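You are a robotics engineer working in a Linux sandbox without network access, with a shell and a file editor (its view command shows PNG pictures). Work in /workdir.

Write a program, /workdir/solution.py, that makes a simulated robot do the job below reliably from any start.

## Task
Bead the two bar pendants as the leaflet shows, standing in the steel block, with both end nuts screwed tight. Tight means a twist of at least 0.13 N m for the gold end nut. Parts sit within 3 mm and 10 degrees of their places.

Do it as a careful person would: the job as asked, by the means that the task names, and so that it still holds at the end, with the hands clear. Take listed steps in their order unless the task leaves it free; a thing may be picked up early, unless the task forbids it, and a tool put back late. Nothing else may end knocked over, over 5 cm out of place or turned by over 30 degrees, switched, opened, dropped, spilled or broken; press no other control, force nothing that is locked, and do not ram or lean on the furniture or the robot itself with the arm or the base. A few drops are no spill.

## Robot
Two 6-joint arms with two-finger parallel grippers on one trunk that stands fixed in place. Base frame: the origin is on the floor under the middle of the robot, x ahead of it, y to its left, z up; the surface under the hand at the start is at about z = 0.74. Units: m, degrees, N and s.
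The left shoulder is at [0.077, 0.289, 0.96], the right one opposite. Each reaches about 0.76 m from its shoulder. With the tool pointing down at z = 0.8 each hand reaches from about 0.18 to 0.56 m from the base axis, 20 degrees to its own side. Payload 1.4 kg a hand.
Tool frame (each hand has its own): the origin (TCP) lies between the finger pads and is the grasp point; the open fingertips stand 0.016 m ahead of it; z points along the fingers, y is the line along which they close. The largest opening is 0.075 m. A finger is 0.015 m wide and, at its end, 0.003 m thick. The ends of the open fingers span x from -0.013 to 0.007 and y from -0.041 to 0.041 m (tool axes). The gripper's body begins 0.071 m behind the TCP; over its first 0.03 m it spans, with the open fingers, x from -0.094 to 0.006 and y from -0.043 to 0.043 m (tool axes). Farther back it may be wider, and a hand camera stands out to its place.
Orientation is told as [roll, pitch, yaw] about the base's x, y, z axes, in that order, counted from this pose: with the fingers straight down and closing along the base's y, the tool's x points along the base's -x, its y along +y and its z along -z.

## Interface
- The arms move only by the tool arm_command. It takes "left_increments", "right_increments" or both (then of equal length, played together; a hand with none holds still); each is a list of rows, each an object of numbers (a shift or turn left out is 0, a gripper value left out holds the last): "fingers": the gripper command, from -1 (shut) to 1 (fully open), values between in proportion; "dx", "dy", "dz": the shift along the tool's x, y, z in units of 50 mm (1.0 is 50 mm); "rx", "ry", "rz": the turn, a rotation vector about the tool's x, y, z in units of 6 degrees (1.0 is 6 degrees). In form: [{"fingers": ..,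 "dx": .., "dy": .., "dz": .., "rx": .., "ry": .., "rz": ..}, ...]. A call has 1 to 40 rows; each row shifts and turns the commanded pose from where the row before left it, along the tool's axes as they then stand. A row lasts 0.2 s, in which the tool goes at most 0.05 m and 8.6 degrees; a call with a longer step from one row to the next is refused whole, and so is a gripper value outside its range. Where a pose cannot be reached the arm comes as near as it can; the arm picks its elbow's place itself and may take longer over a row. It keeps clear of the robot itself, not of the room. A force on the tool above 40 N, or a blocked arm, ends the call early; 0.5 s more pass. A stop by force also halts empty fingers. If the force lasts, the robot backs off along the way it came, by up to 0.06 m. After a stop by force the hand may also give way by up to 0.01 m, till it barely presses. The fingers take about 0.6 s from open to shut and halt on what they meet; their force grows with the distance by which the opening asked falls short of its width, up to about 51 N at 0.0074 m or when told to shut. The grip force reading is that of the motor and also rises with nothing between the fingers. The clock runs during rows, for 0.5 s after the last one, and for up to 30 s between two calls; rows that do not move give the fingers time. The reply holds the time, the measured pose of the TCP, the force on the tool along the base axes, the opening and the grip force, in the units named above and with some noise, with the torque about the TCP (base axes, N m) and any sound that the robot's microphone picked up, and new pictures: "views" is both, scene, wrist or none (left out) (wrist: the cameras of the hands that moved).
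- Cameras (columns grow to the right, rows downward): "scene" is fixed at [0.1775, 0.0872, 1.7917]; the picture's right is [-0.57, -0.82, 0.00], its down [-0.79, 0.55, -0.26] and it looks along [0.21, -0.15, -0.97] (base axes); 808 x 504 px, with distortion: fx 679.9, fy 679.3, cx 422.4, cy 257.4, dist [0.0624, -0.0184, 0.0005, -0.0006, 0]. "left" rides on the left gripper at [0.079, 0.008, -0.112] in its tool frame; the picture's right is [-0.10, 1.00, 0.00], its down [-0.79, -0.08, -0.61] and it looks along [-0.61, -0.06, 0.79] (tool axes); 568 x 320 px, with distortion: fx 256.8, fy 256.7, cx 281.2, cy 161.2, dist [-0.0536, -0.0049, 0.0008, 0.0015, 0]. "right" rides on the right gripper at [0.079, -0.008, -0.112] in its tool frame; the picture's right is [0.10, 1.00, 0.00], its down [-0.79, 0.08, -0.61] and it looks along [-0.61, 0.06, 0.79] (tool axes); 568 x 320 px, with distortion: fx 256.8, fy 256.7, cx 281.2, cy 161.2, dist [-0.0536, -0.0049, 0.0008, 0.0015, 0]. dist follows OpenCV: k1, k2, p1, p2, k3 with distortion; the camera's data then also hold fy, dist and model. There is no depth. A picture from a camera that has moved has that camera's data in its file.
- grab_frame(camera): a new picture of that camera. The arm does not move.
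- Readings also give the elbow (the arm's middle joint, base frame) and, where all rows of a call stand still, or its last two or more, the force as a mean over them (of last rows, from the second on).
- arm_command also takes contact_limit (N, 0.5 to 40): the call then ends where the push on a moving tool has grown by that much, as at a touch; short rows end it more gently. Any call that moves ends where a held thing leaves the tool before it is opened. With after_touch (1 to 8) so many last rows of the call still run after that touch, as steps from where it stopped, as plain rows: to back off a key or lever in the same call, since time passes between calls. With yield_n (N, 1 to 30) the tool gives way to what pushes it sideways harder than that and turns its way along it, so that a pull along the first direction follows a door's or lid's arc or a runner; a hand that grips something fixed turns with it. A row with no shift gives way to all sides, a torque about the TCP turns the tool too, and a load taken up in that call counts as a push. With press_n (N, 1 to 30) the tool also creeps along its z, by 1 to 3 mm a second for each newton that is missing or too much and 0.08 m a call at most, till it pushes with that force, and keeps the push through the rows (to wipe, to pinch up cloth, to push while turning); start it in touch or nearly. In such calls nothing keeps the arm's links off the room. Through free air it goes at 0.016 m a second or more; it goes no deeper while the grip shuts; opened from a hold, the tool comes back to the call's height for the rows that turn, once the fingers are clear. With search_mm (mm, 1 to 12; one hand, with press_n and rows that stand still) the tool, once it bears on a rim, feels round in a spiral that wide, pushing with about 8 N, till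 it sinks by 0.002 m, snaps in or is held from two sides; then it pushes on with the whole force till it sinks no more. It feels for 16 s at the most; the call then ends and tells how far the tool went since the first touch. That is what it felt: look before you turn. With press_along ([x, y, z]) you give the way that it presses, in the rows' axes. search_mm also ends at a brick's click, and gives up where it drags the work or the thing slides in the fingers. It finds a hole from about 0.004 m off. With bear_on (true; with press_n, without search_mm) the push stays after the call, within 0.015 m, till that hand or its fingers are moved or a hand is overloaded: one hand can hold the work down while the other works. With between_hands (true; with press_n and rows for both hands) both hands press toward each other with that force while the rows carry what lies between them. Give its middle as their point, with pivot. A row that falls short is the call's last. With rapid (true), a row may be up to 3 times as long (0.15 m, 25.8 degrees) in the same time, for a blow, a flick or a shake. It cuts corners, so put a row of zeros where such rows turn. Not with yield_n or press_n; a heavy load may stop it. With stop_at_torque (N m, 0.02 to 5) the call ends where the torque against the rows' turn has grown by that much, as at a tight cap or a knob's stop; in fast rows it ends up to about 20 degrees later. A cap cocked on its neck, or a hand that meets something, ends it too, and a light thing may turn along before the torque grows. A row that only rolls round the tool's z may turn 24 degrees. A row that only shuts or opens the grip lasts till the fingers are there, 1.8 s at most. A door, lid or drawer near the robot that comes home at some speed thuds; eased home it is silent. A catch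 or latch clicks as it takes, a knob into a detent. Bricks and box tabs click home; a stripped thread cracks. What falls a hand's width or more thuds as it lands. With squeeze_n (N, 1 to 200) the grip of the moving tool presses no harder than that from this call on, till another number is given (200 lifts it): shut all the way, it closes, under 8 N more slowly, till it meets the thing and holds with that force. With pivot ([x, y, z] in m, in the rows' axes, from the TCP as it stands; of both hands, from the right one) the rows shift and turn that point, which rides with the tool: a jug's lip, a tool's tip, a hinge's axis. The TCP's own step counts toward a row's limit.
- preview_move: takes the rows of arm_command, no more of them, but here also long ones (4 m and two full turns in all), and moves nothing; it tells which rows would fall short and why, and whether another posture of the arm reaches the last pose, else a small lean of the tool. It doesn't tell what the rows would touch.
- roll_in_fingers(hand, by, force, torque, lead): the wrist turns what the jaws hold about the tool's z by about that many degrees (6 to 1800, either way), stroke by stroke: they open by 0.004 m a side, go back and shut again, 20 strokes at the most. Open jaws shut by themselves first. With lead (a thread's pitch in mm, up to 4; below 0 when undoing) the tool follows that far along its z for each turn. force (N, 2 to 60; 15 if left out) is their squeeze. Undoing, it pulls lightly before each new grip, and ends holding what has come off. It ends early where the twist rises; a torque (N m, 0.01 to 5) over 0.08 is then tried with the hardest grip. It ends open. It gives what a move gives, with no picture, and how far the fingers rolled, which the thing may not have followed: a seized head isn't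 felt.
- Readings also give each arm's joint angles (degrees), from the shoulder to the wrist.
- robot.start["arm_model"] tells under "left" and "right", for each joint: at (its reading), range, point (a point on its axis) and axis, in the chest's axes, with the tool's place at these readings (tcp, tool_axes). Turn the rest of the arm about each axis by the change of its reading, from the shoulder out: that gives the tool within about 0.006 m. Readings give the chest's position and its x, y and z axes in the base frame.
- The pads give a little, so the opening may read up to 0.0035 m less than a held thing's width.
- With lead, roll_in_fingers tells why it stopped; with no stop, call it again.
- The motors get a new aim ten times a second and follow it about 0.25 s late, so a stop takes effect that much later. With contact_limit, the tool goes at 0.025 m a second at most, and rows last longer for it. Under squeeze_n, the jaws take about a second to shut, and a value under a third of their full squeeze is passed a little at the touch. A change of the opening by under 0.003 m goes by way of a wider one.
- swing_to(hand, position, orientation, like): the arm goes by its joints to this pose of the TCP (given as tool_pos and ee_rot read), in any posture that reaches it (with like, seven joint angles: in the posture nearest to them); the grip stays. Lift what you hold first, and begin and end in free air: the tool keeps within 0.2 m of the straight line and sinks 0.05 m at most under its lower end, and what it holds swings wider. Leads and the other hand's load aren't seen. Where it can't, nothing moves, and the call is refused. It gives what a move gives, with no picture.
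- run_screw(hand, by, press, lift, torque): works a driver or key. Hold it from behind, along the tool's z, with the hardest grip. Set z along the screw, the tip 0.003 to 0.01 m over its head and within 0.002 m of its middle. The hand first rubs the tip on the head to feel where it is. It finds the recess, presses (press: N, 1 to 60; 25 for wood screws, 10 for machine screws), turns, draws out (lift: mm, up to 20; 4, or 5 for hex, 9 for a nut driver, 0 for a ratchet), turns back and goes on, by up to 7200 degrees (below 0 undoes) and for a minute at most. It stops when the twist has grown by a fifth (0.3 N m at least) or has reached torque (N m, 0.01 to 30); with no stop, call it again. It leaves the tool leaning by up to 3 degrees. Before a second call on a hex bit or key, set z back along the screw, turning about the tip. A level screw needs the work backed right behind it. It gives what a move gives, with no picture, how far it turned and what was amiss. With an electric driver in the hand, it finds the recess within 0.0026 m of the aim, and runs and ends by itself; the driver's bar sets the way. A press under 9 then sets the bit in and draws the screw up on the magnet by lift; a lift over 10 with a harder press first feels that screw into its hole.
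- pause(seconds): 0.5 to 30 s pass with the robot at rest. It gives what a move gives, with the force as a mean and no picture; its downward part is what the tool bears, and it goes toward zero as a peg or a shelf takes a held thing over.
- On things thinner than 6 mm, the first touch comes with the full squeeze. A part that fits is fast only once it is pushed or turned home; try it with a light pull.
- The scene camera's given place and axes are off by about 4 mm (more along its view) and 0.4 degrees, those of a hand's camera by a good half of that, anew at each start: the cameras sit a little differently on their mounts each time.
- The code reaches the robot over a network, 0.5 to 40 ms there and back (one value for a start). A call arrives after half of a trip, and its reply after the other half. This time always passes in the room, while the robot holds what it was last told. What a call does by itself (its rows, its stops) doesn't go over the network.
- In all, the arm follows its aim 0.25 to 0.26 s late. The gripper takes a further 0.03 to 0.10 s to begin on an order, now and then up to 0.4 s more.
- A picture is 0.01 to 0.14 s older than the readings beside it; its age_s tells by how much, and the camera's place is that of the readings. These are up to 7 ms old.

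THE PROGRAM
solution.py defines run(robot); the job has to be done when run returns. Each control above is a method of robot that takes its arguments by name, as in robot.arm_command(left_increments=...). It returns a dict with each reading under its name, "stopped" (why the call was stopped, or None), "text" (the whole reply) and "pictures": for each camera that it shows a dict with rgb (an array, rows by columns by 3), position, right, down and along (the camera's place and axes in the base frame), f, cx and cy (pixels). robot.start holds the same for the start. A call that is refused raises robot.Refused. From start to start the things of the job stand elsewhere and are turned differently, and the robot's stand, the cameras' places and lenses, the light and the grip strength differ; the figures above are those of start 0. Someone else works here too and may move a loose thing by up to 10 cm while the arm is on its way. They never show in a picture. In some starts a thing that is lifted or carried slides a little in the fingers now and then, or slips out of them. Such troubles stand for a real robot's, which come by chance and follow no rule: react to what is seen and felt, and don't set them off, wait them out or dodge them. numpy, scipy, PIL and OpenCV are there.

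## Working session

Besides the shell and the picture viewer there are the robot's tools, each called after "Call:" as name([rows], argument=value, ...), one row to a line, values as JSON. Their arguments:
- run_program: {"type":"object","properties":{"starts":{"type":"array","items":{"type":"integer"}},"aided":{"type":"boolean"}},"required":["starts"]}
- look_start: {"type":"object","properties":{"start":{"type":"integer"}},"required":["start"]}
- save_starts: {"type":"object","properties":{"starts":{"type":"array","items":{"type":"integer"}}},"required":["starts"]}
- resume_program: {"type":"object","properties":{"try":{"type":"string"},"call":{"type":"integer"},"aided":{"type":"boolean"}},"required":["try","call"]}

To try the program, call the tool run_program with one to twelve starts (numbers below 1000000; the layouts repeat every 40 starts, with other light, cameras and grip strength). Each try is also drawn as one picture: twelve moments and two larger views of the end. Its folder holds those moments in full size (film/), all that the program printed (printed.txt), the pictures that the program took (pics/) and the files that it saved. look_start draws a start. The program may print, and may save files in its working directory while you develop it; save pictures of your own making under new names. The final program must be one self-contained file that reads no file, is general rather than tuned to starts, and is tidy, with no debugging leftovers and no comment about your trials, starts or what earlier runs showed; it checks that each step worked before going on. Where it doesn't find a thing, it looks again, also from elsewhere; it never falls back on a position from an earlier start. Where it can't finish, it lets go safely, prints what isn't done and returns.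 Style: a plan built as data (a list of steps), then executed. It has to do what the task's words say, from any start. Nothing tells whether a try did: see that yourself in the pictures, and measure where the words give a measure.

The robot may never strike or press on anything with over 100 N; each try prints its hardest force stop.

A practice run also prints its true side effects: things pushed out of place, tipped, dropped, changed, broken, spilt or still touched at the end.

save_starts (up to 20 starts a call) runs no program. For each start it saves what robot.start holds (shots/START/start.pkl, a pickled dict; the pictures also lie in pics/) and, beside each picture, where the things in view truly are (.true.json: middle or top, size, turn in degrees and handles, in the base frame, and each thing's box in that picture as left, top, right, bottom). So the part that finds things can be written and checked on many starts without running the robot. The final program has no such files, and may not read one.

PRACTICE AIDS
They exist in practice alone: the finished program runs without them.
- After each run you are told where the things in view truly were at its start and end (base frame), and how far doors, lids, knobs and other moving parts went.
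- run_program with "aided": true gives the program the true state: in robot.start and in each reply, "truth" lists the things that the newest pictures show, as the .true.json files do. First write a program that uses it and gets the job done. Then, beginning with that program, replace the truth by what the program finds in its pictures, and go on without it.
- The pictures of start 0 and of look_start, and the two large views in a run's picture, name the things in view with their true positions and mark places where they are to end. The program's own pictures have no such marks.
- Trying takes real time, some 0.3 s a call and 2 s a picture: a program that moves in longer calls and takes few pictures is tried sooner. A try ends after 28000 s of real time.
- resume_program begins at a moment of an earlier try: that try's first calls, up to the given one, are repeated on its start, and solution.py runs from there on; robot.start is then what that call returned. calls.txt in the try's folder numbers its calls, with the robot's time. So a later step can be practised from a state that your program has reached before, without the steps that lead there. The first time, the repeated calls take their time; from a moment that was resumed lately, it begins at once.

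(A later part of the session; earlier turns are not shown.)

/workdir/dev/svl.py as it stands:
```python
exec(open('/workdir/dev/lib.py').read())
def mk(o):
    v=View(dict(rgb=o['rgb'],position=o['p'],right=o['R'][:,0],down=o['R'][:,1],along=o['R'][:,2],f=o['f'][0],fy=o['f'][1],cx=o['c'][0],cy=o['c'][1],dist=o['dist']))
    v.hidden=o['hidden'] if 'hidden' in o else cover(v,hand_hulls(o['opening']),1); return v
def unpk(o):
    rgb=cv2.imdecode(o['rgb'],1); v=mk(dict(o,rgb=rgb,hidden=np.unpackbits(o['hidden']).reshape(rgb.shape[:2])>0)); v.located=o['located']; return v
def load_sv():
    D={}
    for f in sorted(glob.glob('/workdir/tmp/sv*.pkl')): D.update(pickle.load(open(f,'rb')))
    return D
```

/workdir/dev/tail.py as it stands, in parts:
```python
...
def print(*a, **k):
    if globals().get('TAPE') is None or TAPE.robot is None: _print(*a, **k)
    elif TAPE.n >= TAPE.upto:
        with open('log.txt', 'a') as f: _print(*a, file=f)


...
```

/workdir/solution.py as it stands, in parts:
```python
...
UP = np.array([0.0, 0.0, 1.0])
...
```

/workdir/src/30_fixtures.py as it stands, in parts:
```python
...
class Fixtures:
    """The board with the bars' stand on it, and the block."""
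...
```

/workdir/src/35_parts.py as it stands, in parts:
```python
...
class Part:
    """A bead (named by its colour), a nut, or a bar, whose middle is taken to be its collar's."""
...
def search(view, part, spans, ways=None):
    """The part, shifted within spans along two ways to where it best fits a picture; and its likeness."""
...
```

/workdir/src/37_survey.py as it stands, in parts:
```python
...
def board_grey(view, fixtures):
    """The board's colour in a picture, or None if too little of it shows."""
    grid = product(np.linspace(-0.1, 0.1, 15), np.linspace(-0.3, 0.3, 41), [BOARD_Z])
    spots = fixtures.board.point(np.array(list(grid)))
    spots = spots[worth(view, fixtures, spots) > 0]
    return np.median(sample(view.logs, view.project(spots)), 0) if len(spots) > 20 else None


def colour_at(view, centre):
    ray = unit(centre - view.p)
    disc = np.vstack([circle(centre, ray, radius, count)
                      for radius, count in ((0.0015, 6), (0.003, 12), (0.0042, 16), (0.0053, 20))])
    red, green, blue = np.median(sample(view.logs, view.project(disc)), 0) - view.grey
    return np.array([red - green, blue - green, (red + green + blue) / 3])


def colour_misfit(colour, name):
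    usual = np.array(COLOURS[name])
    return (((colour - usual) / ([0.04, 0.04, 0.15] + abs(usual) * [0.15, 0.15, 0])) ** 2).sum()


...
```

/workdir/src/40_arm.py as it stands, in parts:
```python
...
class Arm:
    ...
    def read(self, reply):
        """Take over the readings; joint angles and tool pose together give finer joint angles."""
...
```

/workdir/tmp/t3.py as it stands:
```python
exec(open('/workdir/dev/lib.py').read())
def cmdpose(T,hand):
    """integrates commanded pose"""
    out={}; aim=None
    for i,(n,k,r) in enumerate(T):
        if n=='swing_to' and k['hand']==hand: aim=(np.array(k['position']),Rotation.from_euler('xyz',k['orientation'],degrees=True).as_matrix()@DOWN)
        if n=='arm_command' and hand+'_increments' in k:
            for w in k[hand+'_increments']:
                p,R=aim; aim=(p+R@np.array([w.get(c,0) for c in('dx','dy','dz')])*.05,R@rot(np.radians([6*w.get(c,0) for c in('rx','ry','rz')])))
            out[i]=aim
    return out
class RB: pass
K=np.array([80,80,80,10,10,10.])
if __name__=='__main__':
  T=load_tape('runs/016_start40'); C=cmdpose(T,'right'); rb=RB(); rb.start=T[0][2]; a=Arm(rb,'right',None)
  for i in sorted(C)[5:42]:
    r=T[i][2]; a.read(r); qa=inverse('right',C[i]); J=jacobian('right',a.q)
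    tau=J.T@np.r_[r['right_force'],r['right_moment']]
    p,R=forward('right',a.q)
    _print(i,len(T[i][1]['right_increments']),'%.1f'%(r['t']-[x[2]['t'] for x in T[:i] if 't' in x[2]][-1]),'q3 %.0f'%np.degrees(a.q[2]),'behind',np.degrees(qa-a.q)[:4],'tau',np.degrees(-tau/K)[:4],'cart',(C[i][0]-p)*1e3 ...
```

```bash
cd /workdir && cat exp/s1.py; cat exp/t1.py; cat tmp/t4.py | head -40; cat runs/026_start87/calls.txt | head -30 | cut -c1-200
```

```text
def _closeups(self, name, side):
    seen=[]
    for n,k,r in TAPE.log:
        for t in r.get('truth') or []:
            if ('bead' in t['name'].split() or 'nut' in t['name']) and 15<t['tilt']<165 and not any(norm(np.array(t['centre'])-u['centre'])<.008 for u in seen): seen.append(t)
    for t in seen:
        c=TAPE.to_world(t['centre'])
        arm=min(self.arms.values(),key=lambda a:norm(BASE[a.hand]-c))
        self.use(arm)
        for turn in (-50,0,50):
            for lean in (0,10,20,30,40,-10,-20):
                R=attitude(arm.bearing(c)+turn,lean)
                pose=pose_for(np.array([0,0,0.01]),c+0.045*UP,R)
                if arm.reaches(pose): break
            else: continue
            arm.travel(pose,opening=0.05,look=True); self.look(arm); log('closeup',t['name'],t['tilt'],t['yaw'],turn,lean)
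PLAN=[(_closeups,'','')]
def _t(self,place):
    return [(t["centre"], t["yaw"], t["tilt"]) for t in TAPE.truth if ("nut" in t["name"] or "block" in t["name"] or "bar" in t["name"]) and norm(flat(TAPE.to_world(t["centre"]) - place)) < (0.04 if "block" in t["name"] else 0.02)]
def _tighten(self, name, side):
    place = self.fixtures.slot(side) + (BAR_HEIGHT + 0.001) * UP
    arm, poses = self.stroke_for(place)
    self.use(arm)
    p, R = poses[0]; point = pad_point(R, 0.0065, 0)
    arm.travel((p + 0.025 * UP, R), opening=0.025, look=True)
    self.look(arm)
    arm.go(poses[0], step=0.006)
    n=int(2300 / (7.8 * (len(poses)-1)))+1
    for stroke in range(n):
        arm.fingers(0, squeeze_n=10)
        log("stroke", stroke, len(poses), round(arm.opening * 1e3, 1), (arm.place(point) - place) * 1e3)
        arm.follow(poses[1:], turn=8.4, push=-UP * (1.0 if stroke < 2 else 0.0), look=stroke%4==0 or stroke>n-4)
        log("   turned", np.degrees(arm.lag), (arm.place(point) - place) * 1e3, _t(self,place))
        arm.fingers(0.024)
        arm.go(*poses[-2::-1], turn=8.4)
    m=len(poses)//2
    for squeeze in (18,26,34,42,50,200,200):
        arm.go(*poses[1:m-4],turn=8.4) if squeeze==18 else None
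        arm.fingers(0,squeeze_n=squeeze); log('SQUEEZE',squeeze,arm.reply[arm.hand+'_grip_force'],round(arm.opening*1e3,1))
        for a,b in ((m-4,m-1),(m-1,m+2),(m+2,m+5)):
            arm.follow(poses[a:b],turn=4.2,look=b==m+5)
            log("   turned", np.degrees(arm.lag), (arm.place(point) - place) * 1e3, arm.reply[arm.hand + "_moment"],arm.reply[arm.hand + "_force"],_t(self,place) if b==m+5 else '', 'crack' in arm.reply['text'])
        arm.fingers(0.024); arm.go(*poses[m+3:m-6:-1],turn=8.4)
    arm.go((arm.pose[0] + 0.03 * UP, arm.pose[1]), step=0.01)
PLAN=[(Job.seat,'bar','left'),(Job.cap,'nut','left'),(_tighten,'nut','left')]
exec(open('/workdir/tmp/t3.py').read().split("if __name__")[0])
T=load_tape('runs/018_start40'); C=cmdpose(T,'right'); rb=RB(); rb.start=T[0][2]; a=Arm(rb,'right',None)
for i in range(12,60):
    r=T[i][2]; a.read(r)
    if i not in C: _print(i,T[i][0]); continue
    qa=inverse('right',C[i]); p,R=forward('right',a.q)
    _print(i,len(T[i][1]['right_increments']),'%.1f'%(r['t']-T[i-1][2]['t']),'aim',np.degrees(qa[1:4]),'q-aim',np.degrees(a.q-qa)[:4],'cart',(p-C[i][0])*1e3,'pitch %.2f'%np.degrees(rot_vector(R@C[i][1].T))[1],*[l for l in r['text'].split('\n') if not l.startswith(('t:','left_','right_','chest','left joints','right joints'))])
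1 0.9 s swing_to
2 4.2 s arm_command
3 5.0 s swing_to
4 7.5 s arm_command
5 13.6 s arm_command
6 19.5 s arm_command
7 21.9 s arm_command
8 26.3 s arm_command
9 27.0 s arm_command
10 27.8 s arm_command
11 30.3 s arm_command
12 32.7 s arm_command
13 38.0 s arm_command
14 41.8 s arm_command
15 45.0 s arm_command
16 49.7 s arm_command
17 52.1 s arm_command
18 54.5 s arm_command
19 59.2 s arm_command
20 65.6 s arm_command
21 66.4 s swing_to
```

```bash
cd /workdir && cat > tmp/t5.py <<'E'
exec(open('/workdir/dev/svl.py').read())
S=pickle.load(open('/workdir/tmp/stack.pkl','rb'))
for o in S:
    v=mk(o); F=Fixtures(o['board'],o['block']); v.grey=board_grey(v,F)
    st=o['stack']; k=len(st)-1
    out=[]
    for kk in (k,k+1):
        if kk==0: continue
        nm=st[-1]
        c=o['slot']+UP*((0.009+0.012*kk-0.006) if nm!='nut' else 0.067)
        p,s=search(v,Part(nm,c),(0.003,0.003))
        col=colour_at(v,p.centre) if v.grey is not None else np.zeros(3)
        best=min((round(colour_misfit(col,n),1),n) for n in COLOURS)
        out.append(f"{s:.2f} {(p.centre-c)[:2]*1e3} mis {colour_misfit(col,nm) if nm in COLOURS else -1:.1f} {best}")
    print(o['run'][-12:],st,'|',' || '.join(out))
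E
python3 tmp/t5.py
```

```text
/024_start44 ['bar'] | 0.25 [-2.07 -0.29] mis -1.0 (np.float64(1.0), 'nut')
/024_start44 ['bar'] | 0.27 [-2.34 -0.64] mis -1.0 (np.float64(1.1), 'nut')
/024_start44 ['bar', 'red'] | 0.95 [-0.02  0.41] mis 3.9 (np.float64(3.9), 'red') || 0.23 [-2.96  3.62] mis 3.6 (np.float64(3.6), 'red')
/024_start44 ['bar', 'green'] | 0.92 [-0.11 -0.28] mis 4.8 (np.float64(4.8), 'green') || 0.25 [-1.18  0.79] mis 5.2 (np.float64(5.2), 'green')
/024_start44 ['bar', 'red', 'white'] | 0.70 [-0.72  0.26] mis 0.8 (np.float64(0.8), 'white') || 0.20 [-1.8   2.11] mis 5.7 (np.float64(5.1), 'nut')
/024_start44 ['bar', 'green', 'blue'] | 0.94 [-0.11 -0.28] mis 3.1 (np.float64(3.1), 'blue') || 0.21 [-2.54  2.93] mis 5.1 (np.float64(4.4), 'purple')
/024_start44 ['bar', 'red', 'white', 'black'] | 0.94 [-0.19  0.8 ] mis 1.0 (np.float64(1.0), 'black') || 0.09 [-1.65  1.9 ] mis 7.7 (np.float64(6.6), 'nut')
/024_start44 ['bar', 'green', 'blue', 'yellow'] | 1.00 [-0.74 -0.4 ] mis 6.3 (np.float64(6.3), 'yellow') || 0.19 [-0.33  2.73] mis 7.3 (np.float64(2.7), 'nut')
/024_start44 ['bar', 'red', 'white', 'black', 'white'] | 0.75 [-0.58  0.86] mis 3.2 (np.float64(3.2), 'white') || -0.00 [-0.1  -1.04] mis 3.2 (np.float64(3.2), 'white')
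/024_start44 ['bar', 'green', 'blue', 'yellow', 'blue'] | 0.90 [-0.75  1.04] mis 1.5 (np.float64(1.5), 'blue') || 0.06 [1.78 0.31] mis 17.3 (np.float64(2.8), 'white')
/024_start42 ['bar'] | 0.16 [-1.52 -5.18] mis -1.0 (np.float64(1.5), 'nut')
/024_start42 ['bar'] | 0.08 [1.24 1.43] mis -1.0 (np.float64(5.5), 'nut')
/024_start42 ['bar', 'red'] | 0.18 [-1.36  4.5 ] mis 4.0 (np.float64(4.0), 'red') || 0.22 [-0.63  0.03] mis 16.0 (np.float64(7.2), 'white')
/024_start42 ['bar', 'green'] | 0.20 [-3.28 -0.67] mis 21.8 (np.float64(5.2), 'black') || 0.13 [ 2.7  -0.51] mis 17.2 (np.float64(6.8), 'black')
/024_start42 ['bar', 'red', 'white'] | 0.20 [-0.21  0.81] mis 7.0 (np.float64(7.0), 'white') || 0.19 [-1.75  1.72] mis 6.1 (np.float64(6.1), 'white')
/024_start42 ['bar', 'green', 'blue'] | 0.14 [ 2.   -1.06] mis 21.3 (np.float64(6.9), 'white') || 0.19 [-1.79  2.93] mis 20.7 (np.float64(6.2), 'white')
/024_start42 ['bar', 'red', 'white', 'black'] | 0.29 [-0.5   0.74] mis 8.1 (np.float64(6.2), 'white') || 0.11 [ 2.9  -2.41] mis 12.7 (np.float64(5.2), 'white')
/024_start42 ['bar', 'green', 'blue', 'yellow'] | 0.17 [-2.08  2.68] mis 17.7 (np.float64(6.3), 'white') || 0.22 [ 3.76 -0.65] mis 24.8 (np.float64(3.8), 'white')
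/024_start42 ['bar', 'red', 'white', 'black', 'white'] | 0.29 [ 1.8  -2.18] mis 4.7 (np.float64(4.7), 'white') || 0.17 [-2.82  1.83] mis 4.4 (np.float64(4.4), 'white')
/024_start42 ['bar', 'green', 'blue', 'yellow', 'blue'] | 0.11 [-3.04  1.69] mis 17.4 (np.float64(5.0), 'white') || 0.20 [ 2.64 -4.58] mis 15.8 (np.float64(3.5), 'white')
/024_start42 ['bar', 'red', 'white', 'black', 'white', 'nut'] | 0.13 [-0.03 -0.3 ] mis 15.1 (np.float64(5.4), 'white') || 0.13 [-0.03 -0.3 ] mis 15.1 (np.float64(5.4), 'white')
/024_start42 ['bar', 'green', 'blue', 'yellow', 'blue', 'nut'] | 0.76 [0.96 0.19] mis 0.4 (np.float64(0.4), 'nut') || 0.76 [0.96 0.19] mis 0.4 (np.float64(0.4), 'nut')
```

```bash
cd /workdir && sed -n 11,75p runs/024_start42/log.txt | grep -v "line up" | cut -c1-150; ls runs/024_start42; cat runs/024_start42/printed.txt | head -20
```

```text
16 48 board [0.36 0.05 0.  ] [0.38 0.   0.  ]
16 48 ===== seat bar left
16 48 grip bar [ 0.41 -0.12  0.77] right [27. 21.] [ 1.   0.  13.6] True
17 53 look r True 318/410
17 53 sighted bar [0.57 1.15 0.  ] 0.44 [ 408.57 -119.15  768.7 ]
21 58     down [0.25 1.76 1.55] [-0.23  1.72  0.04 -0.03  0.09  0.04]
21 58 touch -1.5
22 58 look r True 346/421
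22 58 sighted bar [-0.07  0.1   0.  ] 0.45 [ 408.5  -119.04  768.7 ]
22 58 off [ 0.07  1.47 -0.99]
23 60 shut 13.1
24 62 look r True 342/413
24 62 hold [ 2.74 -0.13 14.  ] [ 1.17 -0.12 -0.44] 0.29
25 66 look r True 219/270
25 66 hold [ 2.74 -0.   14.  ] [ 0.    0.12 -0.  ] 0.27
30 72     down [-0.31  1.09  0.54] [-0.03  1.02 -0.3   0.38 -0.01  0.  ]
31 76   slid [-2.63 -1.77 -5.33]
32 78   upright [ -1.34  -1.65 -10.97]
33 79 seated [-1.86 -1.37 -0.3 ]
36 83 look r True 208/258
36 83 rod [ 1.63 -3.86  0.  ] 0.69
36 83 ===== seat bar right
36 83 grip bar [ 0.41 -0.18  0.77] right [19. 21.] [ 1.   0.  13.6] True
37 87 look r True 273/319
37 87 sighted bar [0.62 0.39 0.  ] 0.46 [ 408.62 -179.91  768.7 ]
41 92     down [0.65 0.45 0.42] [-0.01  1.67  0.01  0.07 -0.03  0.08]
41 92 touch -0.4
42 93 look r True 251/305
42 93 sighted bar [ 0.24 -0.03  0.  ] 0.46 [ 408.85 -179.94  768.7 ]
42 93 off [-0.06 -0.43 -0.38]
43 94 shut 13.1
44 96 look r True 286/310
44 96 hold [ 1.84  0.13 14.32] [ 0.47  0.12 -0.17] 0.26
45 100 look r True 370/389
45 100 hold [ 1.84  0.13 14.32] [ 0.  0. -0.] 0.3
48 104     down [ 0.02 -0.16 -0.66] [-0.02  0.73 -0.02  0.09 -0.01 -0.  ]
49 107   slid [ 0.56  0.73 -4.25]
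50 109   upright [-0.92 -0.22 -9.37]
51 110 seated [-0.97 -1.9   0.22]
54 114 look r True 269/342
54 114 rod [ 1.23 -4.27  0.  ] 0.67
54 114 ===== string red left
54 114 grip red [0.21 0.26 0.75] left [-15.  -7.] [-0.34  0.   12.15] False
56 127 look l True 188/220
56 127 sighted red [-1.58 -9.55  0.  ] 0.39 [203.42 250.45 746.  ]
60 132     down [ 0.54 -0.62 -0.08] [ 0.05  2.21  1.18 -1.17  0.07  0.08]
60 132 touch 0.1
61 133 look l True 169/211
calls.txt
film
film.png
log.txt
pics
printed.txt
solution.py
tape.pkl
calls 455 pictures 113
```

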